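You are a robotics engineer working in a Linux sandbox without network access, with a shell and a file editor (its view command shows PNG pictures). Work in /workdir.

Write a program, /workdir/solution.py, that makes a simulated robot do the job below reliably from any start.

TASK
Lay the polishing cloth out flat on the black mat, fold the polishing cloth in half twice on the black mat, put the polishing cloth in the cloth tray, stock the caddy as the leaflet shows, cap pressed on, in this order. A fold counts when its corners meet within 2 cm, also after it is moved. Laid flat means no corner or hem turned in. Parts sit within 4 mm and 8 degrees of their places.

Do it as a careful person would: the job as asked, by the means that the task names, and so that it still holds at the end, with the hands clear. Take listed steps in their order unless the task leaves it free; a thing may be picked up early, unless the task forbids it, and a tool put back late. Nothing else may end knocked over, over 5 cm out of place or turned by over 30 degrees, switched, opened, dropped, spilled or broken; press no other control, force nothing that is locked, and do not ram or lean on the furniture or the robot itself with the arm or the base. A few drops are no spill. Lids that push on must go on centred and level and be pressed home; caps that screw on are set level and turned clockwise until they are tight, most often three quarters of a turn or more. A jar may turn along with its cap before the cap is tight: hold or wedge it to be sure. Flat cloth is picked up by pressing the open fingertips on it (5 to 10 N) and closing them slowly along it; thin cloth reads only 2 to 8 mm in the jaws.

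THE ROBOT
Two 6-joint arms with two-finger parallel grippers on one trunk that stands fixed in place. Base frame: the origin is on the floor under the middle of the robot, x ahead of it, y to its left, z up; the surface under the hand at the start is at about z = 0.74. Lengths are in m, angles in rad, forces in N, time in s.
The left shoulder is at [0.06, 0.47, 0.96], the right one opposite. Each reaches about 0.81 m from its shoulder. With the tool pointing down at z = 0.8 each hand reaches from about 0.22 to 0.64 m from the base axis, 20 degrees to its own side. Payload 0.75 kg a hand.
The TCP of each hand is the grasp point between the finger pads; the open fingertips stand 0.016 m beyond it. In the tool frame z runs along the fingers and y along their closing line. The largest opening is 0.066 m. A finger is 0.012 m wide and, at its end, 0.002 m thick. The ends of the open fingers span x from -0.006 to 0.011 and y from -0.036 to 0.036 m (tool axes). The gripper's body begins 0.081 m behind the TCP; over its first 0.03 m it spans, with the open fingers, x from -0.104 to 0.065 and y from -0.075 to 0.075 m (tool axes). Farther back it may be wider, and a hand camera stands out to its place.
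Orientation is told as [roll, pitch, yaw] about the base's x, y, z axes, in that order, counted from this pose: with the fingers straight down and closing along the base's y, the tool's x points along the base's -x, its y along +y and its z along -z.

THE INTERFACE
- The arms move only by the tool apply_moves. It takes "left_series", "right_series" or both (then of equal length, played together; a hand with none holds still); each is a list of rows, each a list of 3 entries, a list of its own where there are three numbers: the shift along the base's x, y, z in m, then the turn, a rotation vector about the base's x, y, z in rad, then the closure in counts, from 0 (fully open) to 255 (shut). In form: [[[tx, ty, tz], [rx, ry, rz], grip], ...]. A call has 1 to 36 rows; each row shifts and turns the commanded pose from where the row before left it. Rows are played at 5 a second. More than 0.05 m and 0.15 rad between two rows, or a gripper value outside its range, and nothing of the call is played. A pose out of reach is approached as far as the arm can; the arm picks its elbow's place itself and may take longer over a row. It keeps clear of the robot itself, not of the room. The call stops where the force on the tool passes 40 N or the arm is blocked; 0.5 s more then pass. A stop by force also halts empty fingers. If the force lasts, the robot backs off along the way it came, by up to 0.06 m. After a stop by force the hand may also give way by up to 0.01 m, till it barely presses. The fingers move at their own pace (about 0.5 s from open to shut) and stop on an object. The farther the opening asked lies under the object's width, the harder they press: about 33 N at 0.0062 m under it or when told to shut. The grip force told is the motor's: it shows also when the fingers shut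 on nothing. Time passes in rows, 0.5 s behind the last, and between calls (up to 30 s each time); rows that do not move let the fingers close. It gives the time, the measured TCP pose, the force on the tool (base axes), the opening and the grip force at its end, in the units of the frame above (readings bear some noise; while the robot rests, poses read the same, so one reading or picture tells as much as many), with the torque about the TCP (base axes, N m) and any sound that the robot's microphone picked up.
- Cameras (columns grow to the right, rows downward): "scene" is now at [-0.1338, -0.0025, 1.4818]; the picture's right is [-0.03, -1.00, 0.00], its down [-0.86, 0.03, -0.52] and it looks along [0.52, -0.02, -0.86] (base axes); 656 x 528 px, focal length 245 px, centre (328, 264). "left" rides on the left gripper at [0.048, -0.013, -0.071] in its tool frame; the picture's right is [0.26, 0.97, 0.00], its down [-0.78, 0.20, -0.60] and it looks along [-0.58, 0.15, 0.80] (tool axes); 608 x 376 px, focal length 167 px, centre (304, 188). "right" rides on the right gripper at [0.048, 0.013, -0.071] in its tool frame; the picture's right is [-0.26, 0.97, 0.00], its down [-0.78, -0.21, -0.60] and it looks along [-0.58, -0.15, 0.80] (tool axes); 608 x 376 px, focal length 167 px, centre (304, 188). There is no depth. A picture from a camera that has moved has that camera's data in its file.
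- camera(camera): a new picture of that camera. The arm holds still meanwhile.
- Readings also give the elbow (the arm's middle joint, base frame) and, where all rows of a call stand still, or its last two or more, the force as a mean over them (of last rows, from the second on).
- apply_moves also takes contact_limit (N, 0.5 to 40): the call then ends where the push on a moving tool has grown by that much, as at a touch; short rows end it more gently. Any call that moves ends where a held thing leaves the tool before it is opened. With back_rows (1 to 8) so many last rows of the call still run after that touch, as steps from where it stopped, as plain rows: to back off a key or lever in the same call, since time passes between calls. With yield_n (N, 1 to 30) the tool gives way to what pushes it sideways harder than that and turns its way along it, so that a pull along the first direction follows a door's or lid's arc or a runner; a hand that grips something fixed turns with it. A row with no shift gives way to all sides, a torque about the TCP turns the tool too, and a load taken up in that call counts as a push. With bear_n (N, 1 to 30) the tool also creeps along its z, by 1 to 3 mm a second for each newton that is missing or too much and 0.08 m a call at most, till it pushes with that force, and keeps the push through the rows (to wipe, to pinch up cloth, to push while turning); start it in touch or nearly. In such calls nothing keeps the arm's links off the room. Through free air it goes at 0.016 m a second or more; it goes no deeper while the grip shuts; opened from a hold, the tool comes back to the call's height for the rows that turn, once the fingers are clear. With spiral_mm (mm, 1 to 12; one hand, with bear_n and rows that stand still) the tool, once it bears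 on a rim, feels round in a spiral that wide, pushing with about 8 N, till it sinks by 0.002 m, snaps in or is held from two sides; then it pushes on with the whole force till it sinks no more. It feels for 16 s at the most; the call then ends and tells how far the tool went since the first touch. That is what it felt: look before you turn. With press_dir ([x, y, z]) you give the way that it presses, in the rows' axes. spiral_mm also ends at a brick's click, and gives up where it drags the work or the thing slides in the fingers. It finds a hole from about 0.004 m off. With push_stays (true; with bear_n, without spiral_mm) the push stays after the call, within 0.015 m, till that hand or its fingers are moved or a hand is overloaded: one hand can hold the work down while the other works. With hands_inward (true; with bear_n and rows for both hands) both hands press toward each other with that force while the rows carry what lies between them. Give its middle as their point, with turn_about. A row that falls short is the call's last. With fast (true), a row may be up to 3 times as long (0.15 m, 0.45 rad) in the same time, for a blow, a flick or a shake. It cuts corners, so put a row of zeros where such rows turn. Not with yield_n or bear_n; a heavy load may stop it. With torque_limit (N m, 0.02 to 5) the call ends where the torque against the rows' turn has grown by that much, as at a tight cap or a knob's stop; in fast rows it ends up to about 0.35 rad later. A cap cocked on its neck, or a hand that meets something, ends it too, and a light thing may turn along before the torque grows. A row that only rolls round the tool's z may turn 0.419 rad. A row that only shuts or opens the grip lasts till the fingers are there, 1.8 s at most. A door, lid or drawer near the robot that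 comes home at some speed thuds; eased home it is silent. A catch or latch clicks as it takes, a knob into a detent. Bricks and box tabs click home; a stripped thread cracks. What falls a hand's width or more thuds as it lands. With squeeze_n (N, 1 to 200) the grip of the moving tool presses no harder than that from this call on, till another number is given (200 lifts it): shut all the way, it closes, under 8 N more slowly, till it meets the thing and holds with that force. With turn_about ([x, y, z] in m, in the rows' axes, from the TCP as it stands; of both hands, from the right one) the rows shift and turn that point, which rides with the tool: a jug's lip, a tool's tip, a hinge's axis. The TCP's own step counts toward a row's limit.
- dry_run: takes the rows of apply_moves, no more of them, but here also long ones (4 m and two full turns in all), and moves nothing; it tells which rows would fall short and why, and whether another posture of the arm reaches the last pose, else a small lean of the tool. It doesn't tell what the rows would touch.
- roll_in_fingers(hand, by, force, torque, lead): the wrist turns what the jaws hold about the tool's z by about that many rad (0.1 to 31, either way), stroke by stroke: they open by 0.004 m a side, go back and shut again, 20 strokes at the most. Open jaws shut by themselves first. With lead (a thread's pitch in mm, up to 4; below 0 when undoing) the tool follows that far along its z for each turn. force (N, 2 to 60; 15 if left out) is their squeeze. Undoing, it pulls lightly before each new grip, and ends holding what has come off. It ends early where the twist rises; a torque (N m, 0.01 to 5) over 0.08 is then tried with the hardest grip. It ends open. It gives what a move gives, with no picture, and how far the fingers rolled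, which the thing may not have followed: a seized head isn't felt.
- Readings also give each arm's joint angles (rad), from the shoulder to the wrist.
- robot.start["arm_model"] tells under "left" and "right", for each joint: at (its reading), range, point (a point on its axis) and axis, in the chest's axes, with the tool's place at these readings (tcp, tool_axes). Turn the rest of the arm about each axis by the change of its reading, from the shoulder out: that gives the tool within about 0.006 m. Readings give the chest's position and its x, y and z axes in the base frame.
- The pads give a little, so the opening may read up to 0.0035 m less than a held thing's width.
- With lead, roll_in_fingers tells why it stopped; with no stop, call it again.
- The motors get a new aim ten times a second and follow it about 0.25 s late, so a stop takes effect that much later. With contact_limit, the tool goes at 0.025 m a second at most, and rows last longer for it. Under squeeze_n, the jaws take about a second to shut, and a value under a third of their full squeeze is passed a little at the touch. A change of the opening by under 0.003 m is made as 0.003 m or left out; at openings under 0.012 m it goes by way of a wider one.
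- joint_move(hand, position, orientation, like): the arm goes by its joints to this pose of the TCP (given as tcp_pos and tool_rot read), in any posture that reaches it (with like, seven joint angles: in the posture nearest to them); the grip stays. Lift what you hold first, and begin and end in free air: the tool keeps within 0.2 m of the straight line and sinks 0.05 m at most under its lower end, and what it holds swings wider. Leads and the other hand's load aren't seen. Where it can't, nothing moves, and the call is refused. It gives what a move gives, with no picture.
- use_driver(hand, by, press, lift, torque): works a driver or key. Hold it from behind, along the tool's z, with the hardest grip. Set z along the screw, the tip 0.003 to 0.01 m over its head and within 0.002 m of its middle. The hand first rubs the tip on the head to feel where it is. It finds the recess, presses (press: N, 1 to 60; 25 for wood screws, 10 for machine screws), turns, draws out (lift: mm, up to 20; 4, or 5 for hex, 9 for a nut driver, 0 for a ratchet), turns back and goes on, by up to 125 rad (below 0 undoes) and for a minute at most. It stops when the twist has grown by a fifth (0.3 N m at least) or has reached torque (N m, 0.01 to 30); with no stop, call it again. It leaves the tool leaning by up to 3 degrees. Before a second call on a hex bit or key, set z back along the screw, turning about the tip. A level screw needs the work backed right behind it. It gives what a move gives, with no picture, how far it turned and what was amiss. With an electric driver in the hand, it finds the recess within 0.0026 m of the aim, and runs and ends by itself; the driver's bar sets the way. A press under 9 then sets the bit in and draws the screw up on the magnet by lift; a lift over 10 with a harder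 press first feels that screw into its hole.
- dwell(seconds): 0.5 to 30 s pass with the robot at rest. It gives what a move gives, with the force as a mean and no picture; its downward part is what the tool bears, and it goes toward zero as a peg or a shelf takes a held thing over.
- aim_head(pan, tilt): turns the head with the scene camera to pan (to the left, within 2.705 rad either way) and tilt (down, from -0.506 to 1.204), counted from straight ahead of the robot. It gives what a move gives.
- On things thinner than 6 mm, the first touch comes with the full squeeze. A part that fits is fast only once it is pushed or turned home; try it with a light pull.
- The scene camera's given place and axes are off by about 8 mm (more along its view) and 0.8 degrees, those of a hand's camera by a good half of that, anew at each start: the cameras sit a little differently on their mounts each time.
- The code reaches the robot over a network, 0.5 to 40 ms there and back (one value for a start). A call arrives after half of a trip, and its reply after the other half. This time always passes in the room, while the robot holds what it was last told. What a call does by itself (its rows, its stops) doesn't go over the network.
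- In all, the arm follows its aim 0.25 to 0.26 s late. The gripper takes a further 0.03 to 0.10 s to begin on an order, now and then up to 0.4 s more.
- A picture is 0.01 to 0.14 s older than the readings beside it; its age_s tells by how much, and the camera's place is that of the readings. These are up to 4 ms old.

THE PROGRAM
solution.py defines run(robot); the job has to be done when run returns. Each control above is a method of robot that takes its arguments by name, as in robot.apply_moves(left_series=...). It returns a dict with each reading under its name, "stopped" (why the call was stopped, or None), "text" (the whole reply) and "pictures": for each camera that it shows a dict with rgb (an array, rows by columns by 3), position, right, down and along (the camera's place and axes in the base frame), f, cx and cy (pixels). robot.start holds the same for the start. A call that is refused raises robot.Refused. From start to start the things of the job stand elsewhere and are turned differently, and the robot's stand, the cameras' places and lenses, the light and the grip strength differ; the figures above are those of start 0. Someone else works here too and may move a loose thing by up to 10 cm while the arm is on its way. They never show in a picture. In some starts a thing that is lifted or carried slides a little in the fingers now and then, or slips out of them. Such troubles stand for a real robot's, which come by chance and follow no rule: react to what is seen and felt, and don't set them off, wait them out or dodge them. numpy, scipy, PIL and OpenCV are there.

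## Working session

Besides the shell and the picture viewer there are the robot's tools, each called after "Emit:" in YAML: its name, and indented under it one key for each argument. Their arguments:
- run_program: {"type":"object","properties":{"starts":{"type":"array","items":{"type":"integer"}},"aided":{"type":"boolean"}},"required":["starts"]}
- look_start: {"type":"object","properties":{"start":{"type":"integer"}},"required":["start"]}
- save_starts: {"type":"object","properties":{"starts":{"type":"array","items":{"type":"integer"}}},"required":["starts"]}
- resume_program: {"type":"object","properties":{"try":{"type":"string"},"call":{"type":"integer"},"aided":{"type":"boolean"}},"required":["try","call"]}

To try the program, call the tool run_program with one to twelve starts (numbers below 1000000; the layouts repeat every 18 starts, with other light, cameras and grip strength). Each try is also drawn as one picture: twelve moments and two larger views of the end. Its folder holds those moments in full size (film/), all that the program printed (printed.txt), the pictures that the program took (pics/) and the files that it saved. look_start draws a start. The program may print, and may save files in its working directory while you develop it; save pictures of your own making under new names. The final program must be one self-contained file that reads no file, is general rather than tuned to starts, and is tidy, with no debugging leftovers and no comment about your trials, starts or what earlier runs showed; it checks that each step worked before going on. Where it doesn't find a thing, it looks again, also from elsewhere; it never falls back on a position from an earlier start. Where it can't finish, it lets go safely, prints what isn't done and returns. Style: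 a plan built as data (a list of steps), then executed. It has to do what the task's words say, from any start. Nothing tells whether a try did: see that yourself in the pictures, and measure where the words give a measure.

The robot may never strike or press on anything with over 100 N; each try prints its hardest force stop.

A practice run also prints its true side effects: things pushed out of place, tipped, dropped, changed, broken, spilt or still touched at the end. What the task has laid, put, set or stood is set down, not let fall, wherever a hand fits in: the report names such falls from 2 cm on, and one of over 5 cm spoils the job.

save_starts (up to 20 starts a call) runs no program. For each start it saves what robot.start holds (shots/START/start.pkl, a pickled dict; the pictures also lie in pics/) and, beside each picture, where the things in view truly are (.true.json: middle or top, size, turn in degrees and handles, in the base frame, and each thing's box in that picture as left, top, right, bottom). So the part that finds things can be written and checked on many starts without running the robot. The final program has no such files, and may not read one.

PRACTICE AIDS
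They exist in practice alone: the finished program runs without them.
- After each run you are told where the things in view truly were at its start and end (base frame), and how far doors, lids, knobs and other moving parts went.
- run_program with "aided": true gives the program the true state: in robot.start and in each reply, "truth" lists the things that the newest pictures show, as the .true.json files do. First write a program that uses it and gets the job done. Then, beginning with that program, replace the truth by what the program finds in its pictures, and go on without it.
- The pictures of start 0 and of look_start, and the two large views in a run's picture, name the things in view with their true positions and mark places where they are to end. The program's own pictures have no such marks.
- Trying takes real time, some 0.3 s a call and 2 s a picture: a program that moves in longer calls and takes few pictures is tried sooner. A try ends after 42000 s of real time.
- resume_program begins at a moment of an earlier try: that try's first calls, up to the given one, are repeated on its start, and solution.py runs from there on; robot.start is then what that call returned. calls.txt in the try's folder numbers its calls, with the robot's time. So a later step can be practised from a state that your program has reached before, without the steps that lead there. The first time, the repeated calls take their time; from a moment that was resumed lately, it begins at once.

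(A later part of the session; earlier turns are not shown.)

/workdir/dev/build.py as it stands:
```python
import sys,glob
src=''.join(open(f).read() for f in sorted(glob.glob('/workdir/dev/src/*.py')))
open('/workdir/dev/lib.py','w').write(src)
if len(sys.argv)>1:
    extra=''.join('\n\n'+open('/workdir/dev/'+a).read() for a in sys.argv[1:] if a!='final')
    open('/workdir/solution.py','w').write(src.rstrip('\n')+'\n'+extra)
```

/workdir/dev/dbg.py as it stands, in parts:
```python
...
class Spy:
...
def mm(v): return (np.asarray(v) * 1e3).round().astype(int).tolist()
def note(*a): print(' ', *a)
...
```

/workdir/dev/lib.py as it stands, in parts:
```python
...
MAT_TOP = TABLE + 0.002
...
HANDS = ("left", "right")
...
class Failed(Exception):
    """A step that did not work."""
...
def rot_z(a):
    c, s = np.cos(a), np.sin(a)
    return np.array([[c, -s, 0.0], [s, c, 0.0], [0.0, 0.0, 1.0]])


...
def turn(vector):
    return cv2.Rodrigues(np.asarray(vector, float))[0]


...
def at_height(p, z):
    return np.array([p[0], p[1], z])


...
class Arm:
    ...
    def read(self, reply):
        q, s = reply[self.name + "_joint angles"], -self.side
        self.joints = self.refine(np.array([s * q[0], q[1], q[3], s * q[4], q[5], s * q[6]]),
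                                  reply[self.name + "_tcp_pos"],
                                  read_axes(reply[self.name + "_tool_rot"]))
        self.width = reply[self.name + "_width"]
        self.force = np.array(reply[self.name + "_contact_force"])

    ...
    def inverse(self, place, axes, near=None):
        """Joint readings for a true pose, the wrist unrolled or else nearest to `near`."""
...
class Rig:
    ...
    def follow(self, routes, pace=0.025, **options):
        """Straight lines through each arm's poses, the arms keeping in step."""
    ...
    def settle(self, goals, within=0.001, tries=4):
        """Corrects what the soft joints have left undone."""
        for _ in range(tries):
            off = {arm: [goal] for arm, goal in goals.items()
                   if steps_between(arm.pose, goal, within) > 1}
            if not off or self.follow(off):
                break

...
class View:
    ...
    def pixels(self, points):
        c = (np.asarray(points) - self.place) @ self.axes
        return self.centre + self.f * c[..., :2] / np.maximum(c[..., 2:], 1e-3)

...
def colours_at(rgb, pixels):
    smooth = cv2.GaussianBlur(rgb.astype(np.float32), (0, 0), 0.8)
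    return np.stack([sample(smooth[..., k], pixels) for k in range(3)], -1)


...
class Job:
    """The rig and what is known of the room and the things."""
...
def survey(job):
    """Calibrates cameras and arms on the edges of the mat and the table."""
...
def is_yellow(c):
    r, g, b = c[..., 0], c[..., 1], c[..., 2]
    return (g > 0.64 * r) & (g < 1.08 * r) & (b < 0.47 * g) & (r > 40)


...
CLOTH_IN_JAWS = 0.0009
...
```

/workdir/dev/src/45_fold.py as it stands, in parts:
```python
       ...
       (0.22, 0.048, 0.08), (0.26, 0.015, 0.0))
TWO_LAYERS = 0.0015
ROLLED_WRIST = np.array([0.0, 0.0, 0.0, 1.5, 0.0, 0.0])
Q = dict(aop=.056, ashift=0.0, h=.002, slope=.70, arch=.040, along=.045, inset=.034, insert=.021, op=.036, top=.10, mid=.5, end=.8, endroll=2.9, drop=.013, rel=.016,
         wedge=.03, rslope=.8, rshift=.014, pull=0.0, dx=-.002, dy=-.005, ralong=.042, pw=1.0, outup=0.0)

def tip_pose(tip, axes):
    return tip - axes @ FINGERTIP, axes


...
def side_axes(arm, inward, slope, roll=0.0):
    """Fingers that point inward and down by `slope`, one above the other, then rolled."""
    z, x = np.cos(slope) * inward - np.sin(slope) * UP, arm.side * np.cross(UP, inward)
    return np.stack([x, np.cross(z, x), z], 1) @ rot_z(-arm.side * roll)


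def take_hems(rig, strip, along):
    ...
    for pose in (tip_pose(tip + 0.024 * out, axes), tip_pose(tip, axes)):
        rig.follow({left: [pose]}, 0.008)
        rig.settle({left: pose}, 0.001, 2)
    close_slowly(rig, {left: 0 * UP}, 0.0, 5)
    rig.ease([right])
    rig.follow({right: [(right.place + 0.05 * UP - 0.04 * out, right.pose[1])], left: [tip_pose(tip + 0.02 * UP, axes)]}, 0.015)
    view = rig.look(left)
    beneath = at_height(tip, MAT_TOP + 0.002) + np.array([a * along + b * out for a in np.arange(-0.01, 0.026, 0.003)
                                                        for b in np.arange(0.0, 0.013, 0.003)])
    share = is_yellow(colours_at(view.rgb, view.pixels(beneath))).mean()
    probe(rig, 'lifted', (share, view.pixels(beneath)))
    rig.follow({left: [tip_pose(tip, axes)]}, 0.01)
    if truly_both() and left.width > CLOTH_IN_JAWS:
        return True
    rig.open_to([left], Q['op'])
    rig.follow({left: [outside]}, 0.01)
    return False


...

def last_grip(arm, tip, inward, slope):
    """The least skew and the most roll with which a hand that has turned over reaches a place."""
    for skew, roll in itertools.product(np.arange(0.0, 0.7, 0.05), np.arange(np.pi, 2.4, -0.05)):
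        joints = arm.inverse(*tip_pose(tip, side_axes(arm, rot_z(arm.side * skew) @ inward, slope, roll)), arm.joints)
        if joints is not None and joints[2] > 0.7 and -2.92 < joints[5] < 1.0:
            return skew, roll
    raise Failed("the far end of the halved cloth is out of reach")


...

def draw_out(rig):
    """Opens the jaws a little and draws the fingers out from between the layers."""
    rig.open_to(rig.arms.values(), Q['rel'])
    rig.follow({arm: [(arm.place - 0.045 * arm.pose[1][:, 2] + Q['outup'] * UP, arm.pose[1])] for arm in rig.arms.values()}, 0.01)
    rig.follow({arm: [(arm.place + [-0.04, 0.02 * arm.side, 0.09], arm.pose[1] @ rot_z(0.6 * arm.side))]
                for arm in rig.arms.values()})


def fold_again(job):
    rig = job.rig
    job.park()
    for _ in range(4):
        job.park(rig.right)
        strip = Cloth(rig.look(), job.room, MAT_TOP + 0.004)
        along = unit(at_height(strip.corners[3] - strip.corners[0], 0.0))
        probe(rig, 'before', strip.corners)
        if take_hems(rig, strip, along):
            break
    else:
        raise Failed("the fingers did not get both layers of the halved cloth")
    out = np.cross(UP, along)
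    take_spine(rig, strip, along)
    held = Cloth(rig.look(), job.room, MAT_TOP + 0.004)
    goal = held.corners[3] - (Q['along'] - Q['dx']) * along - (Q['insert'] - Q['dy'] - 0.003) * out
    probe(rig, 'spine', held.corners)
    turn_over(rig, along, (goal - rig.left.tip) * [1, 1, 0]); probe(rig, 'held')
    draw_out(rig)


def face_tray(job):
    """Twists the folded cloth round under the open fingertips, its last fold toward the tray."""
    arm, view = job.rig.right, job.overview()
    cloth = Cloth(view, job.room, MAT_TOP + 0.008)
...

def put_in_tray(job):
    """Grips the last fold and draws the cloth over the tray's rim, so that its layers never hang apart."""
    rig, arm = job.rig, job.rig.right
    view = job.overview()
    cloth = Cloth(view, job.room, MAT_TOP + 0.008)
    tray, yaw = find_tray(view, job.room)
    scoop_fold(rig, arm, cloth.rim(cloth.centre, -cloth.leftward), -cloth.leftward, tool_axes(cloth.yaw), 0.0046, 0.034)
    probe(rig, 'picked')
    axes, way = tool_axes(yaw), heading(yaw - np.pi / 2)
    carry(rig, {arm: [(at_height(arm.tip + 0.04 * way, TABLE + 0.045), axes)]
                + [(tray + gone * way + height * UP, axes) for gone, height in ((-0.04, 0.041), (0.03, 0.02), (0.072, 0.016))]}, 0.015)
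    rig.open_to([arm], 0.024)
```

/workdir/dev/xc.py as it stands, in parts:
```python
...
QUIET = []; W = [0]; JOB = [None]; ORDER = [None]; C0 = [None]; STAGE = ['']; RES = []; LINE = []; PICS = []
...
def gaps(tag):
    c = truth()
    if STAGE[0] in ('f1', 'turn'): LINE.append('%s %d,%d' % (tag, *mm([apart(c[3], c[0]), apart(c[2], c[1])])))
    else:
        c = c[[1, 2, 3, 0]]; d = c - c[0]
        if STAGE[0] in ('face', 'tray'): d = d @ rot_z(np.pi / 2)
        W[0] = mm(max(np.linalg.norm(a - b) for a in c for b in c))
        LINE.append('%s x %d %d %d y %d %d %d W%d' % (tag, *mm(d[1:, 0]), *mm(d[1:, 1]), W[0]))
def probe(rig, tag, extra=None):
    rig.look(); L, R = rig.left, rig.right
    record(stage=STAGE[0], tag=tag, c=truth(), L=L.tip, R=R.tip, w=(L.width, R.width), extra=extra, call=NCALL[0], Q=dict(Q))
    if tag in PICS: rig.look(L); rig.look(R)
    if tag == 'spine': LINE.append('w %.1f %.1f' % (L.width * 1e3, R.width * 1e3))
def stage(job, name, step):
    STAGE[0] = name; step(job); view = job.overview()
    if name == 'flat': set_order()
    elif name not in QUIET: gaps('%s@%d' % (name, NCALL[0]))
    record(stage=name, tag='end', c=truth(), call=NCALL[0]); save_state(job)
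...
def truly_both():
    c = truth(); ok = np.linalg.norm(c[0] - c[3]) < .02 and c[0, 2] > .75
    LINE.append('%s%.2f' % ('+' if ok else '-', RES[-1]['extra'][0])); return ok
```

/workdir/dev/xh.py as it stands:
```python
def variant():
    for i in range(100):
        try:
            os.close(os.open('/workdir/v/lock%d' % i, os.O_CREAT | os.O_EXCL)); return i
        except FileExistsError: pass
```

```bash
cd /workdir; cat dev/src/25_survey.py dev/src/30_see.py dev/src/40_cloth.py
```

```text
# ---------------------------------------------------------------- the job's state

CLEAR_HEIGHT = TABLE + 0.15
# For the left hand, mirrored for the right: x, y, z, yaw from outward, lean, spin.
SURVEY_POSES = (
    (0.36, 0.16, 0.98, -0.1, -0.25, 0.0),
    (0.33, 0.15, 0.93, -0.2, 0.35, 1.0),
    (0.44, 0.13, 0.93, 0.5, 0.10, 2.1),
    (0.53, 0.17, 0.95, -0.7, 0.30, 0.6),
    (0.55, 0.30, 0.94, 0.1, 0.00, -0.9),
    (0.47, 0.20, 0.92, -0.1, 0.45, -2.1),
    (0.38, 0.33, 0.95, -0.8, 0.20, -0.3),
    (0.30, 0.22, 0.96, 0.6, 0.15, -0.7),
)


class Job:
    """The rig and what is known of the room and the things."""

    def __init__(self, robot):
        self.rig = Rig(robot)
        self.room = self.tray = self.caddy = self.leaflet = None
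        self.parts, self.stocked = {}, []
        self.cap_pressed = False

    def rest_pose(self, arm):
        return np.array([0.2, arm.side * 0.44, 1.03]), tool_axes(-arm.side * 0.2)

    def off_wall(self, pose):
        """The pose, moved so far from the side wall that the hand can turn."""
        return np.maximum(pose[0], [-np.inf, self.room.right + 0.17, -np.inf]) if self.room else pose[0], pose[1]

    def lift(self, *arms):
        """Takes the fingertips straight up, above all that stands on the table, and away from the wall."""
        high = {arm: arm.within_reach(at_height(arm.tip, CLEAR_HEIGHT), arm.pose[1])
                for arm in arms if arm.tip[2] < CLEAR_HEIGHT - 0.018}
        if high:
            self.rig.follow({arm: [pose, self.off_wall(pose)] for arm, pose in high.items()}, 0.035)

    def approach(self, arm, pose):
        """Brings an empty hand over the table, and straight down to a pose."""
        above = at_height(pose[0], max(pose[0][2], CLEAR_HEIGHT + 0.01)), pose[1]
        self.park(*(other for other in self.rig.arms.values() if other is not arm))
        self.lift(arm)
        self.rig.swing({arm: self.off_wall(above)})
        if self.rig.follow({arm: [above, pose]}):
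            raise Failed("a hand struck something")

    def look_from(self, arm, pose):
        self.approach(arm, pose)
        self.rig.call("dwell", seconds=0.5)
        return self.rig.look(arm)

    def park(self, *arms):
        """Takes the hands out of the head's view of the table."""
        arms = arms or self.rig.arms.values()
        away = [arm for arm in arms if np.linalg.norm(arm.place - self.rest_pose(arm)[0]) > 0.04]
        if away:
            self.lift(*away)
            self.rig.swing({arm: self.rest_pose(arm) for arm in away})

    def overview(self):
        self.park()
        return self.rig.look()


def survey(job):
    """Calibrates cameras and arms on the edges of the mat and the table."""
    rig = job.rig
    rig.call("aim_head", pan=0.0, tilt=0.95)
    scene = job.overview()
    room = rough_room(scene)
    room, _ = adjust(rig, room, [scene], [table_outline(scene)], (10, 6, 4))
    taken = {arm: [] for arm in rig.arms.values()}
    for x, y, z, yaw, lean, spin in SURVEY_POSES:
        goals = {}
        for arm in taken:
            place = np.array([x, arm.side * y, z])
            axes = tool_axes(arm.outward(place) + arm.side * yaw, lean) @ rot_z(arm.side * spin)
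            goals[arm] = place, axes
        rig.swing(goals)
        rig.call("dwell", seconds=0.5)
        for arm, views in taken.items():
            views.append(rig.look(arm))
    views, outlines = [scene], [table_outline(scene)]
    for own in taken.values():
        hidden = finger_shadow(own)
        views += own
        outlines += [table_outline(view, hidden) for view in own]
    job.room, shares = adjust(rig, room, views, outlines, (30, 25, 20, 14, 10, 6, 4, 3, 2, 2, 1.5))
    if min(shares.values()) < 0.25:
        raise Failed("the pictures of the mat and the table do not agree")


# ---------------------------------------------------------------- seeing the things

TRAY_SIDE = 0.22
TRAY_FLOOR = TABLE + 0.004
TRAY_RIM = TABLE + 0.024


class Plan:
    """A picture redrawn as seen from above, on one level."""

    def __init__(self, view, z, low, high, step=0.001):
        self.low, self.step, self.z = np.asarray(low, float)[:2], step, z
        xs, ys = (np.arange(low[k], high[k], step) for k in (0, 1))
        self.places = np.dstack(np.meshgrid(xs, ys, [z], indexing="ij"))
        pixels = view.pixels(self.places).astype(np.float32)
        self.seen = view.shows(pixels) & ((self.places - view.place) @ view.axes[:, 2] > 0.01)
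        self.rgb = cv2.remap(view.rgb, pixels, None, cv2.INTER_CUBIC).astype(np.float32)
        self.rgb[~self.seen] = 0

    def outline(self, mask):
        contours, _ = cv2.findContours(mask.astype(np.uint8), cv2.RETR_EXTERNAL, cv2.CHAIN_APPROX_NONE)
        contour = max(contours, key=cv2.contourArea)[:, 0, ::-1]
        return np.c_[self.low + self.step * contour, np.full(len(contour), self.z)]

    def at(self, image, points):
        cells = (np.asarray(points)[..., :2] - self.low) / self.step
        return ndimage.map_coordinates(image.astype(np.float32), np.moveaxis(cells, -1, 0), order=1)


def table_plan(view, room, z, step=0.001):
    return Plan(view, z, (room.near - 0.01, room.right), (room.far - 0.12, room.left + 0.08), step)


def blobs(mask, least):
    """The mask's connected parts of at least `least` pixels, largest first."""
    count, labels, stats, _ = cv2.connectedComponentsWithStats(mask.astype(np.uint8))
    order = sorted(range(1, count), key=lambda k: -stats[k, 4])
    return [labels == k for k in order if stats[k, 4] >= least]


def is_yellow(c):
    r, g, b = c[..., 0], c[..., 1], c[..., 2]
    return (g > 0.64 * r) & (g < 1.08 * r) & (b < 0.47 * g) & (r > 40)


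def is_white(c):
    return (c[..., 2] > 0.55 * c[..., 0]) & (c[..., 1] < 1.08 * c[..., 0]) & (c[..., 1] > 0.78 * c[..., 0]) & (c[..., 1] > 95)


def box_around(points):
    """The least rectangle round level points: middle, yaw of its first side, and sides."""
    (x, y), sides, angle = cv2.minAreaRect((points[:, :2] * 1000).astype(np.float32))
    return np.array([x / 1000, y / 1000, points[0, 2]]), np.radians(angle), np.array(sides) / 1000


@dataclass
class Tip:
    """A corner of the cloth's outline, the ways of its two edges, and how unlike a hem's corner it is."""
    place: np.ndarray
    ways: list
    doubt: float
    blunt: float


class Cloth:
    """The cloth's outline from above. Its corners run near left, near right, far right, far left."""

    def __init__(self, view, room, z=MAT_TOP + 0.001):
        self.plan = plan = table_plan(view, room, z)
        parts = blobs(is_yellow(plan.rgb), 4000)
        if not parts:
            raise Failed("the cloth is not in view")
        tint = np.minimum(plan.rgb[..., 0], plan.rgb[..., 1]) - plan.rgb[..., 2]
        rim = cv2.dilate(parts[0].astype(np.uint8), np.ones((5, 5))) > 0
        core = cv2.erode(parts[0].astype(np.uint8), np.ones((7, 7))) > 0
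        self.mask = ndimage.binary_fill_holes(blobs(core | rim & (tint > 0.48 * np.median(tint[parts[0]])), 1)[0])
        self.outline = plan.outline(self.mask)
        self.area = self.mask.sum() * plan.step ** 2
        self.middle = plan.places[self.mask].mean(0)
        self.centre, yaw, sides = box_around(self.outline)
        quarter = int(np.round(yaw / (np.pi / 2)))
        self.yaw, self.sides = yaw - quarter * np.pi / 2, np.roll(sides, quarter)
        self.ahead, self.leftward = heading(self.yaw), heading(self.yaw + np.pi / 2)
        self.depth = ndimage.distance_transform_edt(self.mask) * plan.step
        if self.area < min(OPEN_AREA, 0.85 * sides.prod()):
            self.yaw = room.mat_yaw
        diagonals = quarters(self.yaw) + np.roll(quarters(self.yaw), 1, 0)
        self.corners = np.array([self.outline[np.argmax(self.outline @ d)] + 0.001 * d for d in diagonals])

    @property
    def is_flat(self):
        """All four corners are out, and no hem is turned in."""
        edges = np.roll(self.corners, -1, 0) - self.corners
        lengths = np.linalg.norm(edges, axis=1)
        inside = np.abs(np.cross(self.outline[:, None] - self.corners, edges)[..., 2] / lengths).min(1)
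        square = [tip.place for tip in self.tips() if tip.doubt < 1.6]
        return (lengths.min() > 0.285 and self.area > 0.086 and inside.max() < 0.016
                and all(any(apart(corner, place) < 0.01 for place in square) for corner in self.corners))

    def tips(self):
        """Points of the outline that look like a corner of the hem."""
        smooth = ndimage.gaussian_filter1d(self.outline, 1.5, axis=0, mode="wrap")
        run = np.r_[0.0, np.cumsum(np.linalg.norm(np.diff(smooth, axis=0), axis=1))]
        ring = np.stack([np.interp(np.arange(0.0, run[-1], 0.001), run, c) for c in smooth.T], 1)
        back, on = np.roll(ring, 24, 0) - ring, np.roll(ring, -24, 0) - ring
        sense = np.sign(np.cross(ring, np.roll(ring, -1, 0))[:, 2].sum())
        angles = np.arctan2(sense * np.cross(on, back)[:, 2], (on * back).sum(1)) % (2 * np.pi)
        tips = []
        for k in np.nonzero((angles == ndimage.minimum_filter1d(angles, 41, mode="wrap")) & (angles < 2.25))[0]:
            legs = [ring[(k + side * np.arange(7, 38)) % len(ring)] for side in (-1, 1)]
            ways = [unit(leg[-8:].mean(0) - leg[:8].mean(0)) for leg in legs]
            bent = sum(np.std(np.cross(leg, way)[:, 2]) for leg, way in zip(legs, ways))
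            doubt = abs(np.arccos(np.clip(ways[0] @ ways[1], -1, 1)) - np.pi / 2) / 0.35 + bent / 0.002
            steps = np.linalg.lstsq(np.c_[ways[0], -ways[1]], legs[1].mean(0) - legs[0].mean(0), rcond=None)[0]
            blunt = np.linalg.norm(ring - legs[0].mean(0) - steps[0] * ways[0], axis=1).min()
            tips.append(Tip(ring[k] - 0.002 * unit(ways[0] + ways[1]), ways, doubt, blunt))
        return tips

    def free_mat(self, room, beyond=0.0):
        """For each place of the plan, how far it is from the mat's edge and from other things."""
        plan = self.plan
        inside = room.mat_margin(plan.places) > 0
        bare = inside & ~ndimage.binary_dilation(self.mask, iterations=5)
        bright = plan.rgb.max(-1)
        things = ndimage.binary_opening(bare & (bright > 1.9 * np.percentile(bright[bare], 30)), iterations=3)
        things |= ndimage.binary_opening(~inside & ~self.mask & is_white(plan.rgb), iterations=3)
        return ndimage.distance_transform_edt((room.mat_margin(plan.places) > -beyond) & ~things) * plan.step

    def rim(self, start, way):
        """Where a line from a point in the cloth leaves it."""
        line = start + np.arange(0.0, 0.45, 0.001)[:, None] * way
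        return line[np.nonzero(self.plan.at(self.mask, line) > 0.5)[0].max(initial=0)]




def find_tray(view, room):
    """The tray's middle on its floor, and its yaw."""
    plan = Plan(view, TRAY_RIM, (room.near - 0.01, room.right + 0.01), (0.7, room.mat[1]), 0.002)
    white = ndimage.binary_fill_holes(ndimage.binary_closing(is_white(plan.rgb), iterations=2))
    for part in blobs(cv2.morphologyEx(white.astype(np.uint8), cv2.MORPH_OPEN, np.ones((21, 21))), 8000):
        middle, yaw, sides = box_around(plan.outline(part))
        if np.abs(sides - TRAY_SIDE).max() < 0.03:
            return at_height(middle, TRAY_FLOOR), (yaw + np.pi / 4) % (np.pi / 2) - np.pi / 4
    raise Failed("the tray is not in view")
# ---------------------------------------------------------------- handling the cloth

CLOTH_SIDE = 0.30
CLOTH_IN_JAWS = 0.0009
PINCH_OPENING = 0.048
PINCH_FORCE = 8.0
DRAG_REACH = 0.69
STROKE_REACH = 0.71
FRONT = 0.29
OPEN_AREA = 0.07


@dataclass
class Hold:
    """A pinch: its place, the tool's yaw and lean, and what it costs the arm."""
    arm: Arm
    point: np.ndarray
    yaw: float
    lean: float
    cost: float = 0.0

    def pose(self, height=0.0):
        axes = tool_axes(self.yaw, self.lean)
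        return self.point + height * UP - axes @ FINGERTIP, axes

    def balls(self):
        return self.arm.balls(self.arm.inverse(*self.pose()), PINCH_OPENING)


def surface_under(room, point):
    return at_height(point, MAT_TOP if room.mat_margin(point) > -0.02 else TABLE)


def holds_at(arm, point, across, twist=0.0):
    """The ways to pinch at a point with the jaws closing about along `across`, best first."""
    holds = []
    for side, off, lean in itertools.product((-1, 1), np.unique([-twist, -twist / 2, 0.0, twist / 2, twist]),
                                             np.arange(-0.7, 0.75, 0.1)):
        hold = Hold(arm, point, bearing(across) + side * np.pi / 2 + off, lean)
        hold.cost = (max(arm.strain(hold.pose(h)) for h in (0.0, 0.03)) + 2 * abs(lean) + 2 * abs(off)
                     + 0.1 * abs(wrap(hold.yaw - arm.outward(point))))
        if np.isfinite(hold.cost):
            holds.append(hold)
    return sorted(holds, key=lambda hold: hold.cost)


def hold_pair(lefts, rights):
    """The best two pinches that keep the hands apart, with their cost."""
    shapes = {id(hold): hold.balls() for hold in lefts[:40] + rights[:40]}
    for pair in sorted(itertools.product(lefts[:40], rights[:40]), key=lambda p: p[0].cost + p[1].cost):
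        if gap_between(*(shapes[id(hold)] for hold in pair)) > 0.02:
            return list(pair), pair[0].cost + pair[1].cost
    return None, np.inf


def pinch(rig, holds, opening=PINCH_OPENING):
    """Presses the open fingertips on the cloth and gathers it between them."""
    for attempt in range(3):
        empty = [hold for hold in holds if attempt == 0 or hold.arm.width < CLOTH_IN_JAWS]
        for hold in empty:
            hold.arm.grip = closure(opening + 0.006 * attempt)
        if attempt == 0:
            rig.swing({h.arm: h.arm.within_reach(h.point + 0.09 * UP, h.pose()[1]) for h in holds})
        else:
            rig.follow({h.arm: [h.pose(0.025)] for h in empty}, 0.008)
        low = {hold.arm: hold.pose(0.007) for hold in empty}
        rig.follow({arm: [pose] for arm, pose in low.items()}, 0.018)
        rig.settle(low, 0.001, 3)
        rig.press(low, PINCH_FORCE + 2 * attempt)
        rig.nudge({arm: 0 * UP for arm in low}, 255, rows=7)
        rig.ease(low)
        if all(hold.arm.width > CLOTH_IN_JAWS for hold in holds):
            return
    rig.open_to([hold.arm for hold in holds], opening)
    raise Failed("the fingers did not pick the cloth up")


def carry(rig, routes, pace=0.018):
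    """Takes the fingertips through their places and axes; the cloth must stay in the jaws."""
    for station in zip(*routes.values()):
        goals = {arm: [arm.within_reach(*pose)] for arm, pose in zip(routes, station)}
        for _ in range(3):
            stopped = rig.follow(goals, pace)
            if any(arm.width < CLOTH_IN_JAWS / 2 for arm in routes):
                raise Failed("the cloth slipped out of the fingers")
            if not stopped:
                break
            if "left the tool" not in stopped:
                raise Failed("a hand struck something")


def spread(rig, outward):
    """Lets go with the fingertips on the mat, so that they smooth the pinch out."""
    rig.press(outward, 5.0)
    rig.nudge({arm: way * PINCH_OPENING / 2 for arm, way in outward.items()}, closure(PINCH_OPENING), rows=5)
    rig.ease(outward)


def tauten(rig, most):
    """Parts the hands till the cloth between them is taut; gives their span."""
    span = apart(rig.left.tip, rig.right.tip)
    while span < most:
        line = unit(at_height(rig.left.tip - rig.right.tip, 0.0))
        carry(rig, {arm: [(arm.tip + arm.side * 0.004 * line, arm.pose[1])] for arm in rig.arms.values()})
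        before, span = span, apart(rig.left.tip, rig.right.tip)
        if span < before + 0.003 or (rig.right.force - rig.left.force) @ line > 2 * 6.0:
            break

    return span


def best_place(cloth, room, yaw):
    """Where on the mat the open cloth has most room."""
    free = cloth.free_mat(room)
    side = np.linspace(-1, 1, 31)
    border = np.r_[[(a, b, 0) for a in side for b in (-1, 1)], [(a, b, 0) for a in (-1, 1) for b in side]]
    border = border @ rot_z(yaw).T * CLOTH_SIDE / 2
    steps = np.arange(-0.06, 0.061, 0.005)
    places = room.mat + np.array([(x, y, 0.0) for x in steps for y in steps])
    clear = cloth.plan.at(free, places[:, None] + border).min(1)
    liked = room.mat + [-0.03, 0.0, 0.0]
    return places[np.argmax(np.minimum(clear, 0.03) - 0.1 * np.linalg.norm(places - liked, axis=1))]


def drag(job, cloth, goal):
    """Draws the cloth by its leading hem, raised so that it clears the mat's edge."""
    rig, room = job.rig, job.room
    way = max(quarters(room.mat_yaw), key=lambda n: n @ (goal - cloth.middle))
    normal = max(quarters(cloth.yaw), key=lambda n: n @ way)
    point = surface_under(room, cloth.rim(cloth.middle, way) - 0.02 * normal)
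    length = (goal - point) @ way + (0.0 if cloth.area > OPEN_AREA else CLOTH_SIDE / 2)
    options = []
    for arm in rig.arms.values():
        steps = [s for s in np.linspace(0, max(length, 0.05), 41) if apart(point + s * way, arm.shoulder) < DRAG_REACH]
        for hold in holds_at(arm, point, np.cross(UP, normal), 0.3)[:1] if steps else ():
            options.append((max(steps) - 0.02 * hold.cost, max(steps), hold))
    if not options:
        raise Failed("the cloth is out of reach")
    _, length, hold = max(options, key=lambda option: option[0])
    pinch(rig, [hold], 0.045)
    axes = tool_axes(hold.yaw)
    carry(rig, {hold.arm: [(at_height(point + share * length * way, MAT_TOP + height), axes)
                           for share, height in ((0.15, 0.03), (0.7, 0.03), (1.0, 0.01))]}, 0.02)
    spread(rig, {hold.arm: 0 * UP})


def stroke_routes(lines, turned=0.0):
    """Each hand's poses along its line, turning with the cloth; None where they are out of reach
    or the hands would meet."""
    if any(apart(point, arm.shoulder) > STROKE_REACH for arm, line in lines.items() for point in line):
        return None
    for ends in itertools.product((0.0, 1.3, -1.3), repeat=2):
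        stations = {arm: list(zip(line, np.linspace(end - turned, end, len(line))))
                    for end, (arm, line) in zip(ends, lines.items())}
        if any(abs(yaw) > 0.5 and point[0] < FRONT for own in stations.values() for point, yaw in own):
            continue
        try:
            routes = {arm: [arm.within_reach(point, tool_axes(yaw)) for point, yaw in own]
                      for arm, own in stations.items()}
        except Failed:
            continue
        shapes = [[arm.balls(arm.inverse(*pose), 0.0) for pose in route] for arm, route in routes.items()]
        if min(gap_between(a, b) for a, b in zip(*shapes)) > 0.02:
            return routes
    return None


def corner_strokes(job, cloth, goal):
    """Strokes that take the two corners that lag most toward their places round `goal`."""
    rig, room = job.rig, job.room
    normals = quarters(room.mat_yaw)
    wanted = goal + (normals + np.roll(normals, 1, 0)) * CLOTH_SIDE / 2
    lags = [(wanted - cloth.corners)[[k, (k + 1) % 4]].mean(0) @ normals[k] for k in range(4)]
    partly_off = room.mat_margin(cloth.corners[[0, 3]]).min() < -0.02 and lags[1] > 0.03
    usable = cloth.plan.places[(cloth.depth > 0.011) & (cloth.free_mat(room, 0.02) > 0.028)]
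    for k in [1] if partly_off else np.argsort(lags)[::-1][:2]:
        ends = [k, (k + 1) % 4]
        if not len(usable):
            break
        starts = np.array([at_height(usable[np.linalg.norm(usable - c, axis=1).argmin()], MAT_TOP)
                           for c in cloth.corners[ends]])
        offsets = (starts - cloth.corners[ends]) * [1, 1, 0]
        if np.linalg.norm(offsets, axis=1).max() > 0.08:
            continue
        goals = wanted[ends] + offsets @ rot_z(room.mat_yaw - cloth.yaw).T
        if partly_off:
            goals += min(0.0, (starts[0] - goals[0]) @ normals[2]) * normals[2]
        for share, arms in itertools.product(np.arange(1.0, 0.19, -0.05), itertools.permutations(rig.arms.values())):
            routes = stroke_routes({arm: np.linspace(a, a + share * (b - a), 4) for arm, a, b in zip(arms, starts, goals)})
            if routes:

                return routes
    return None


def stroke(rig, routes, opening=0.004):
    """Presses the fingertips on the cloth and slides it with them."""
    for arm in routes:
        arm.grip = closure(opening)
    rig.swing({arm: arm.within_reach(place + axes @ FINGERTIP + 0.08 * UP, axes)
               for arm, ((place, axes), *_) in routes.items()})
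    low = {arm: (route[0][0] + 0.008 * UP, route[0][1]) for arm, route in routes.items()}
    rig.follow({arm: [pose] for arm, pose in low.items()}, 0.018)
    rig.settle(low, 0.0015, 2)
    rig.press(routes, 5.0)
    heights = {arm: (arm.place - route[0][0])[2] * UP for arm, route in routes.items()}
    stopped = rig.follow({arm: [(place + heights[arm], axes) for place, axes in route[1:]]
                          for arm, route in routes.items()}, 0.012, bear_n=3, press_dir=[0, 0, -1])

    for arm in routes:
        arm.push = np.zeros(6)
    rig.nudge(dict.fromkeys(routes, 0.025 * UP))
    if stopped:
        raise Failed("a hand struck something")


def lay_flat(job):
    for attempt in range(10):
        cloth = Cloth(job.overview(), job.room)
        goal = best_place(cloth, job.room, job.room.mat_yaw)
        on_mat = cloth.plan.at(cloth.free_mat(job.room), cloth.outline).min() > 0.006
        report(job, cloth, on_mat)
        if cloth.is_flat and on_mat and apart(cloth.centre, goal) < 0.02:
            return cloth
        try:
            if routes := corner_strokes(job, cloth, goal):
                stroke(job.rig, routes)
            else:
                drag(job, cloth, goal)
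        except Failed as trouble:
            print("Laying the cloth out again:", trouble)
            let_cloth_go(job)
    raise Failed("the cloth does not lie flat")


def let_cloth_go(job):
    """Lowers whatever cloth is in the jaws to the mat, and opens them."""
    rig = job.rig
    holding = [arm for arm in rig.arms.values() if arm.grip == 255 and arm.width > CLOTH_IN_JAWS / 2]
    if holding:
        rig.follow({arm: [arm.within_reach(at_height(arm.tip + [0.05, 0, 0], MAT_TOP + 0.025), arm.pose[1])]
                    for arm in holding}, 0.02)
    rig.open_to(rig.arms.values(), PINCH_OPENING)
```

```bash
cd /workdir; cat dev/dbg.py dev/xh.py dev/xc.py dev/x44.py; cat dev/q7.py; cat dev/hl.py
```

```text
import pickle, time, os
np.set_printoptions(precision=4, suppress=True, linewidth=170)
TRUTH = {}
NCALL = [0]
def note_truth(r):
    for t in r.get('truth') or []:
        TRUTH[t['name'] + ('*' if 'top' in t else '')] = t
class Spy:
    def __init__(self, robot):
        self.robot, self.start, self.Refused = robot, robot.start, robot.Refused
        note_truth(robot.start)
    def __getattr__(self, name):
        def f(**kw):
            r = getattr(self.robot, name)(**kw)
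            NCALL[0] += 1
            note_truth(r)
            for l in r.get('text', '').splitlines():
                if 'sound' in l or 'heard' in l or 'click' in l: print('   [call %d %s]' % (NCALL[0], l[:80]))
            if r.get('stopped') and 'left the tool' not in r['stopped']: print('   [call %d stopped: %s]' % (NCALL[0], str(r['stopped'])[:150]))
            return r
        return f
def mine(job, p):
    m = TRUTH['black mat*']['top']
    return job.room.mat + (np.asarray(p) - m) @ rot_z(job.room.mat_yaw).T
def cloth_truth(job, tag=''):
    t = TRUTH['polishing cloth']
    c = mine(job, t['own_corners'])
    print(tag, 'call', NCALL[0], 'open', t['lies_open'], 'top', t['top_z'], 'corners', np.round(c, 3).tolist(), 'clock %.0f' % (time.time() - T0))
    return c
def save_state(job):
    r = job.rig
    d = {k: v for k, v in vars(job).items() if k not in ('rig', 'room')}
    pickle.dump((job.room.numbers, r.scene_error, {h: (a.error, a.mount, a.lead, a.grip) for h, a in r.arms.items()}, TRUTH, NCALL[0]), open('state%d.pkl' % NCALL[0], 'wb'))
def load_state(robot, path):
    room, se, arms, tr, NCALL[0] = pickle.load(open(path, 'rb'))
    TRUTH.update(tr)
    rb = Spy(robot)
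    st = dict(pickle.load(open('/workdir/shots/0/start.pkl', 'rb')))
    real = rb.start
    rb.start = st
    job = Job(rb)
    job.room, job.rig.scene_error = Room(room), se
    for h, a in job.rig.arms.items():
        a.error, a.mount, a.lead, a.grip = arms[h]
        if 'left_width' in real: a.read(real)
    job.rig.call('dwell', seconds=0.5)
    return job
T0 = time.time()
def run(robot):
    import traceback
    try: main(robot)
    except Exception as e:
        print('ERR', repr(e), [f'{f.name}:{f.lineno}' for f in traceback.extract_tb(e.__traceback__)][1:])
def mm(v): return (np.asarray(v) * 1e3).round().astype(int).tolist()
def note(*a): print(' ', *a)
PEEK = [False]
def peek(rig):
    if PEEK[0]:
        rig.look(); print('   corners', [mm(np.array(c) - [0, 0, .742]) for c in TRUTH['polishing cloth']['own_corners']])
def variant():
    for i in range(100):
        try:
            os.close(os.open('/workdir/v/lock%d' % i, os.O_CREAT | os.O_EXCL)); return i
        except FileExistsError: pass

def report(job, cl, on_mat): pass
QUIET = []; W = [0]; JOB = [None]; ORDER = [None]; C0 = [None]; STAGE = ['']; RES = []; LINE = []; PICS = []
X, Y = np.eye(3)[:2]
def record(**k): RES.append(k); pickle.dump(RES, open('res.pkl', 'wb'))
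def truth(job=None): return mine(JOB[0], TRUTH['polishing cloth']['own_corners'])[ORDER[0] or [0, 1, 2, 3]]
def set_order():
    """nl, nr, fr, fl of the flat cloth"""
    ORDER[0] = None; c = truth(); m = c.mean(0)
    ORDER[0] = [int(np.argmax((c - m) @ d)) for d in ([-1, 1, 0], [-1, -1, 0], [1, -1, 0], [1, 1, 0])]; TRUTH['order'] = ORDER[0]
def gaps(tag):
    c = truth()
    if STAGE[0] in ('f1', 'turn'): LINE.append('%s %d,%d' % (tag, *mm([apart(c[3], c[0]), apart(c[2], c[1])])))
    else:
        c = c[[1, 2, 3, 0]]; d = c - c[0]
        if STAGE[0] in ('face', 'tray'): d = d @ rot_z(np.pi / 2)
        W[0] = mm(max(np.linalg.norm(a - b) for a in c for b in c))
        LINE.append('%s x %d %d %d y %d %d %d W%d' % (tag, *mm(d[1:, 0]), *mm(d[1:, 1]), W[0]))
def probe(rig, tag, extra=None):
    rig.look(); L, R = rig.left, rig.right
    record(stage=STAGE[0], tag=tag, c=truth(), L=L.tip, R=R.tip, w=(L.width, R.width), extra=extra, call=NCALL[0], Q=dict(Q))
    if tag in PICS: rig.look(L); rig.look(R)
    if tag == 'spine': LINE.append('w %.1f %.1f' % (L.width * 1e3, R.width * 1e3))
def stage(job, name, step):
    STAGE[0] = name; step(job); view = job.overview()
    if name == 'flat': set_order()
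    elif name not in QUIET: gaps('%s@%d' % (name, NCALL[0]))
    record(stage=name, tag='end', c=truth(), call=NCALL[0]); save_state(job)
def resume(robot, path):
    job = JOB[0] = load_state(robot, '/workdir/runs/' + path); ORDER[0] = TRUTH.get('order'); return job
def truly_both():
    c = truth(); ok = np.linalg.norm(c[0] - c[3]) < .02 and c[0, 2] > .75
    LINE.append('%s%.2f' % ('+' if ok else '-', RES[-1]['extra'][0])); return ok
VARS = [{}, dict(pull=.008), dict(along=.041, aop=.052, arch=.036, inset=.03), dict(rel=.026, drop=.019), dict(wedge=.022, rshift=.01, pull=.004), dict(pull=.004, top=.085, pw=1.4)]
def main(robot):
    V = variant() % len(VARS); Q.update(VARS[V]); LINE.append('V%d' % V); QUIET.append('f1'); PICS.append('held')
    try:
        job = JOB[0] = Job(Spy(robot)); survey(job)
        for name, step in (('flat', lay_flat), ('f1', fold_once), ('turn', turn_strip), ('f2', fold_again), ('face', face_tray), ('tray', put_in_tray)): stage(job, name, step)
    finally: print(' | '.join(LINE))
import sys,pickle; sys.path.insert(0,'/workdir/dev')
import lib
from lib import *
np.set_printoptions(precision=2,suppress=True,linewidth=190)
st=pickle.load(open('/workdir/shots/0/start.pkl','rb')); L,R=Arm('left',st),Arm('right',st)
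lib.JOINT_LOW[[3,5]]=-9; lib.JOINT_HIGH[[3,5]]=9
X,Y=np.eye(3)[:2]
for xc,y0 in ((.435,.02),):
  near={L:np.array([0,0,0,1.5,0,0.]),R:np.zeros(6)}
  for ph,u,h,bl,br,pr in ((0,-1,.017,.7,1.57,.25),(.3,-.97,.05,.5,1.3,.6),(.7,-.8,.08,.3,.9,.9),(1.1,-.45,.1,.15,.5,1.25),(1.57,0,.105,0,0,1.57),(2.0,.45,.1,-.15,-.15,2),(2.4,.8,.08,-.3,-.3,2.4),(2.7,.97,.05,-.5,-.5,2.8),(2.85,1,.016,-.75,-.8,3.14),(3.0,1,.016,-.75,-.8,3.14),(3.0,1,.016,-.65,-.8,3.14)):
    o=[];B=[]
    for a,b,r,y,p in ((L,bl,.106,y0,ph),(R,br,.13,y0-.105,pr)):
        ax=turn(p*Y)@side_axes(a,-a.side*Y,b); q=a.inverse(*tip_pose(np.array([xc+r*u,y,MAT_TOP+h*r/.106**1 if 0 else MAT_TOP+h]),ax),near[a])
        if q is None: o.append(None); continue
        near[a]=q; bb=a.balls(q,0); B.append(bb); o+= [q[2:],'x%.3f z%.3f'%((bb[0][:19,0]-bb[1][:19]).min(),(bb[0][10:,2]-bb[1][10:]).min())]
    print(ph,*o,'%.3f'%gap_between(*B) if len(B)>1 else '')
import sys,glob,os,cv2,pickle,numpy as np
ims=[]
for r in sorted(glob.glob(f'/workdir/runs/{sys.argv[1]}')):
    calls=[l.split() for l in open(r+'/calls.txt')]; pics=sorted(glob.glob(r+'/pics/*.png'),key=lambda f:int(os.path.basename(f).split('_')[0]))
    for x in pickle.load(open(r+'/res.pkl','rb')):
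        if x['tag']!='lifted': continue
        n=sum(1 for c in calls if c[3].startswith('camera') and int(c[0])>x['call']); im=cv2.imread(pics[len(pics)-2-n])
        px=x['extra'][1]; cv2.polylines(im,[cv2.convexHull(px.astype(np.int32))],True,(255,0,0))
        im=cv2.resize(np.ascontiguousarray(im[::-1,::-1][140:290,240:370]),None,fx=1.6,fy=1.6,interpolation=cv2.INTER_CUBIC)
        c=x['c']; cv2.putText(im,'%s w%.1f z%d,%d d%d'%(r[-3:],x['w'][0]*1e3,c[0,2]*1e3-743,c[3,2]*1e3-743,np.linalg.norm(c[0]-c[3])*1e3),(2,14),0,.45,(0,0,255),1); ims.append(im)
while len(ims)%9: ims.append(ims[0]*0)
cv2.imwrite('/workdir/v/a.png',np.vstack([np.hstack(ims[i:i+9]) for i in range(0,len(ims),9)]))
```

```bash
cd /workdir; cp dev/src/45_fold.py dev/old/45_fold_098.py; python3 - <<'E'
import re
p='dev/src/45_fold.py'; s=open(p).read()
a=s.index('def last_grip('); b=s.index('def draw_out(')
s=s[:a]+'''def flip_pose(arm, tip, out, roll, bend):
    """Fingers that hold the cloth from the side, bent against its plane, and rolled over with it."""
    return tip_pose(tip, turn(roll * out) @ side_axes(arm, -arm.side * out, bend))


def turn_over(rig, out, goals):
    """Both hands take the strip's end over in an arc, rolling with it."""
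    routes = {}
    for arm, goal in goals.items():
        hands = [own[HANDS.index(arm.name)] for _, _, *own in FLIP]
        for most in np.arange(np.pi, 2.5, -0.04):
            joints = arm.inverse(*flip_pose(arm, at_height(goal, MAT_TOP + Q['drop']), out, most, hands[-1][1]), arm.joints)
            if joints is not None and joints[2] > 0.6 and -2.92 < joints[5] < 1.0:
                break
        else:
            raise Failed("the far end of the halved cloth is out of reach")
        Q[arm.name] = most
        routes[arm] = [flip_pose(arm, at_height(arm.tip + share * (goal - arm.tip), MAT_TOP + max(Q['drop'], Q['top'] * height)),
                                 out, min(roll, most - 0.15 * (share < 1)), bend)
                       for (share, height, *_), (roll, bend) in zip(FLIP, hands)]
    for k in range(0, 8, 2):
        stopped = rig.follow({arm: route[k:k + 2] for arm, route in routes.items()}, 0.018)
        if stopped: note('stopped', stopped[:60])
        k == 2 and probe(rig, 'mid')
    rig.settle({arm: route[-1] for arm, route in routes.items()}, 0.001, 2)


'''+s[b:]
s=s.replace('''TWO_LAYERS = 0.0015
''','''# Share of the way and height of the fingertips while a fold is turned over, and each hand's roll and bend.
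FLIP = ((0.015, 0.050, (0.3, 0.5), (0.6, 1.3)), (0.1, 0.080, (0.7, 0.3), (0.9, 0.9)),
        (0.275, 0.100, (1.1, 0.15), (1.25, 0.5)), (0.5, 0.105, (1.57, 0.0), (1.57, 0.0)),
        (0.725, 0.100, (2.0, -0.15), (2.0, -0.15)), (0.9, 0.080, (2.4, -0.3), (2.4, -0.3)),
        (0.985, 0.050, (2.7, -0.5), (2.8, -0.5)), (1.0, 0.0, (np.pi, -0.75), (np.pi, -0.8)))
''')
s=s.replace("top=.10, mid=.5, end=.8, endroll=2.9, drop=.013","top=1.0, drop=.014").replace("rslope=.8, ","").replace("ralong=.042, pw=1.0,","ralong=.025, tshift=.017, tin=.034, th=.045,")
s=s.replace('''for b in np.arange(0.0, 0.013, 0.003)])
    share = is_yellow(colours_at(view.rgb, view.pixels(beneath))).mean()
    probe(rig, 'lifted', (share, view.pixels(beneath)))''','''for b in np.arange(-0.012, 0.004, 0.003)])
    share = is_yellow(colours_at(view.rgb, view.pixels(beneath))).mean()
    grid = at_height(tip, MAT_TOP + 0.002) + np.array([[a * along + b * out for a in np.arange(-0.04, 0.041, 0.002)] for b in np.arange(-0.04, 0.031, 0.002)])
    probe(rig, 'lifted', (share, view.pixels(beneath), colours_at(view.rgb, view.pixels(grid.reshape(-1, 3))).reshape(grid.shape)))''')
s=s.replace("if truly_both() and left.width > CLOTH_IN_JAWS:","truly_both()\n    if share < 0.4 and left.width > CLOTH_IN_JAWS:")
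a=s.index("    goal = held.corners[3]"); b=s.index('def put_in_tray(')
s=s[:a]+'''    goal = held.corners[3] - (Q['along'] - Q['dx']) * along - (Q['insert'] - Q['dy'] - 0.003) * out
    probe(rig, 'spine', held.corners)
    aside = ((goal - rig.left.tip) @ out + Q['pull']) * -out * -1
    far = (held.corners[2] - rig.right.tip) @ along - Q['ralong'] + Q['dx']
    turn_over(rig, out, {rig.left: goal, rig.right: rig.right.tip + far * along + aside}); probe(rig, 'held')
    draw_out(rig)


'''+s[b:]
s=s.replace("aside = ((goal - rig.left.tip) @ out + Q['pull']) * -out * -1","aside = ((goal - rig.left.tip) @ out - Q['pull']) * out")
s=s.replace("0.0046, 0.034)","0.0046, Q['tin'], Q['tshift'])").replace("TABLE + 0.045), axes)]","TABLE + Q['th']), axes)]")
open(p,'w').write(s)
p='dev/xc.py'; s=open(p).read()
s=s.replace("        if STAGE[0] in ('face', 'tray'): d = d @ rot_z(np.pi / 2)\n","")
s=s.replace("LINE.append('%s%.2f' % ('+' if ok else '-', RES[-1]['extra'][0])); return ok","LINE.append('d%d z%d s%.2f' % (*mm([np.linalg.norm(c[0] - c[3]), c[0, 2] - .743]), RES[-1]['extra'][0])); return ok")
s=s.replace("    if tag == 'spine':","    if tag == 'picked': LINE.append('w %.1f' % (R.width * 1e3)); gaps('pk')\n    if tag == 'held': gaps('held')\n    if tag == 'spine':")
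open(p,'w').write(s)
E
cat > dev/y3.py <<'E'
STATES = ['098_start314/state129.pkl', '098_start316/state117.pkl', '098_start317/state129.pkl', '098_start320/state136.pkl', '098_start322/state133.pkl', '098_start327/state125.pkl']
E
cat > dev/x44.py <<'E'
VARS = [{}, dict(pull=.005), dict(ralong=.042), dict(top=.85), dict(ralong=.015, pull=.003), dict(drop=.01, tshift=.012)]
def main(robot):
    V = variant() % len(VARS); Q.update(VARS[V]); LINE.append('V%d' % V); QUIET.append('f1'); PICS.append('held')
    try:
        job = JOB[0] = Job(Spy(robot)); survey(job)
        for name, step in (('flat', lay_flat), ('f1', fold_once), ('turn', turn_strip), ('f2', fold_again), ('tray', put_in_tray)): stage(job, name, step)
    finally: print(' | '.join(LINE))
E
cat dev/q6.py; grep -n "def colours_at" -A6 dev/src/*.py
```

```text
import sys,pickle; sys.path.insert(0,'/workdir/dev')
import lib
from lib import *
np.set_printoptions(precision=2,suppress=True,linewidth=170)
st=pickle.load(open('/workdir/shots/0/start.pkl','rb'))
class Rb: start=st
lib.probe=lambda *a:0; lib.note=print
for x0,y0,yaw in ((.335,.02,0),(.35,0,-.08),(.32,.03,.08),(.36,0,.05),(.36,0,-.12)):
  for e in (-.04,.04):
    rig=Rig(Rb); L,R=rig.left,rig.right; along=heading(yaw); out=np.cross(UP,along)
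    for a in (L,R): a.error=np.r_[[0]*8,e,e,-e,[0]*6]
    def play(paths,**o):
        for a,p in paths.items(): a.joints=p[-1]; log[a].extend(p)
    rig.play=play; rig.open_to=lambda *a:0; log={L:[],R:[]}
    t=np.array([x0,y0,.76]); L.joints=L.inverse(*tip_pose(t,side_axes(L,-out,.7)),ROLLED_WRIST); R.joints=R.inverse(*tip_pose(t-.105*out-.013*UP,tool_axes(bearing(-along),.25)))
    try: turn_over(rig,along,.21*along); draw_out(rig); r='ok'
    except Failed as f: r=f
    print(x0,y0,yaw,e,r,np.round(Q['left']+Q['right'],2),*[(np.abs(np.diff(log[a],axis=0)).max().round(2),np.min(log[a],0)[2:],np.max(log[a],0)[2:]) for a in (L,R)])
dev/src/20_calib.py:66:def colours_at(rgb, pixels):
dev/src/20_calib.py-67-    smooth = cv2.GaussianBlur(rgb.astype(np.float32), (0, 0), 0.8)
dev/src/20_calib.py-68-    return np.stack([sample(smooth[..., k], pixels) for k in range(3)], -1)
dev/src/20_calib.py-69-
dev/src/20_calib.py-70-
dev/src/20_calib.py-71-def is_green(c):
dev/src/20_calib.py-72-    return (c[..., 1] > 1.22 * c[..., 0]) & (c[..., 1] > 1.15 * c[..., 2])
```

```bash
cd /workdir; python3 dev/build.py dbg.py xh.py xc.py x44.py; sed -i 's/turn_over(rig,along,.21\*along)/turn_over(rig,out,{L:L.tip+.21*along,R:R.tip+.25*along})/; s/t-.105\*out-.013\*UP/t-.105*out-.02*along-.013*UP/; s/np.round(Q\[.left.\]+Q\[.right.\],2)/np.round([Q["left"],Q["right"]],2)/' dev/q6.py; python3 dev/q6.py
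```

```text
0.335 0.02 0 -0.04 ok [2.94 3.14] (np.float64(0.17), array([ 1.08,  1.09, -1.24, -2.9 ]), array([ 1.9 ,  2.14, -0.6 ,  0.75])) (np.float64(0.18), array([ 0.96,  0.35,  0.87, -2.8 ]), array([ 1.76,  2.03,  1.52, -0.1 ]))
0.335 0.02 0 0.04 ok [2.98 3.14] (np.float64(0.18), array([ 1.04,  1.01, -1.32, -2.88]), array([ 1.9 ,  2.09, -0.68,  0.83])) (np.float64(0.18), array([ 0.96,  0.27,  0.79, -2.72]), array([ 1.76,  1.95,  1.44, -0.02]))
0.35 0 -0.08 -0.04 ok [2.78 3.14] (np.float64(0.16), array([ 0.89,  1.21, -1.24, -2.85]), array([ 1.74,  2.16, -0.59,  0.59])) (np.float64(0.18), array([ 1.12,  0.36,  0.83, -2.84]), array([ 1.85,  2.07,  1.5 , -0.18]))
0.35 0 -0.08 0.04 ok [2.86 3.14] (np.float64(0.16), array([ 0.79,  1.13, -1.32, -2.91]), array([ 1.74,  2.16, -0.72,  0.67])) (np.float64(0.18), array([ 1.12,  0.28,  0.75, -2.76]), array([ 1.85,  1.99,  1.42, -0.1 ]))
0.32 0.03 0.08 -0.04 ok [3.02 3.14] (np.float64(0.2), array([ 1.27,  0.97, -1.25, -2.87]), array([ 2.01,  2.1 , -0.57,  0.89])) (np.float64(0.17), array([ 0.79,  0.33,  0.91, -2.78]), array([ 1.68,  1.97,  1.56, -0.05]))
0.32 0.03 0.08 0.04 ok [3.1  3.14] (np.float64(0.22), array([ 1.21,  0.89, -1.33, -2.91]), array([ 2.01,  2.06, -0.65,  0.97])) (np.float64(0.17), array([ 0.79,  0.25,  0.83, -2.7 ]), array([1.68, 1.89, 1.48, 0.03]))
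0.36 0 0.05 -0.04 ok [2.82 3.06] (np.float64(0.2), array([ 1.03,  1.07, -1.18, -2.86]), array([ 1.78,  2.1 , -0.51,  0.64])) (np.float64(0.18), array([ 0.76,  0.32,  0.96, -2.78]), array([ 1.6 ,  1.9 ,  1.61, -0.12]))
0.36 0 0.05 0.04 ok [2.9  3.06] (np.float64(0.2), array([ 0.95,  0.99, -1.26, -2.92]), array([ 1.78,  2.1 , -0.63,  0.72])) (np.float64(0.18), array([ 0.76,  0.24,  0.88, -2.7 ]), array([ 1.6 ,  1.82,  1.53, -0.04]))
0.36 0 -0.12 -0.04 ok [2.66 3.14] (np.float64(0.16), array([ 0.85,  1.28, -1.26, -2.7 ]), array([ 1.68,  2.11, -0.54,  0.53])) (np.float64(0.19), array([ 1.15,  0.37,  0.81, -2.84]), array([ 1.87,  2.11,  1.48, -0.17]))
0.36 0 -0.12 0.04 ok [2.66 3.14] (np.float64(0.16), array([ 0.85,  1.2 , -1.34, -2.62]), array([ 1.68,  2.03, -0.62,  0.61])) (np.float64(0.19), array([ 1.15,  0.29,  0.73, -2.76]), array([ 1.87,  2.03,  1.4 , -0.09]))
```

```bash
cd /workdir; rm -f v/lock*
```

```text
(no output)
```

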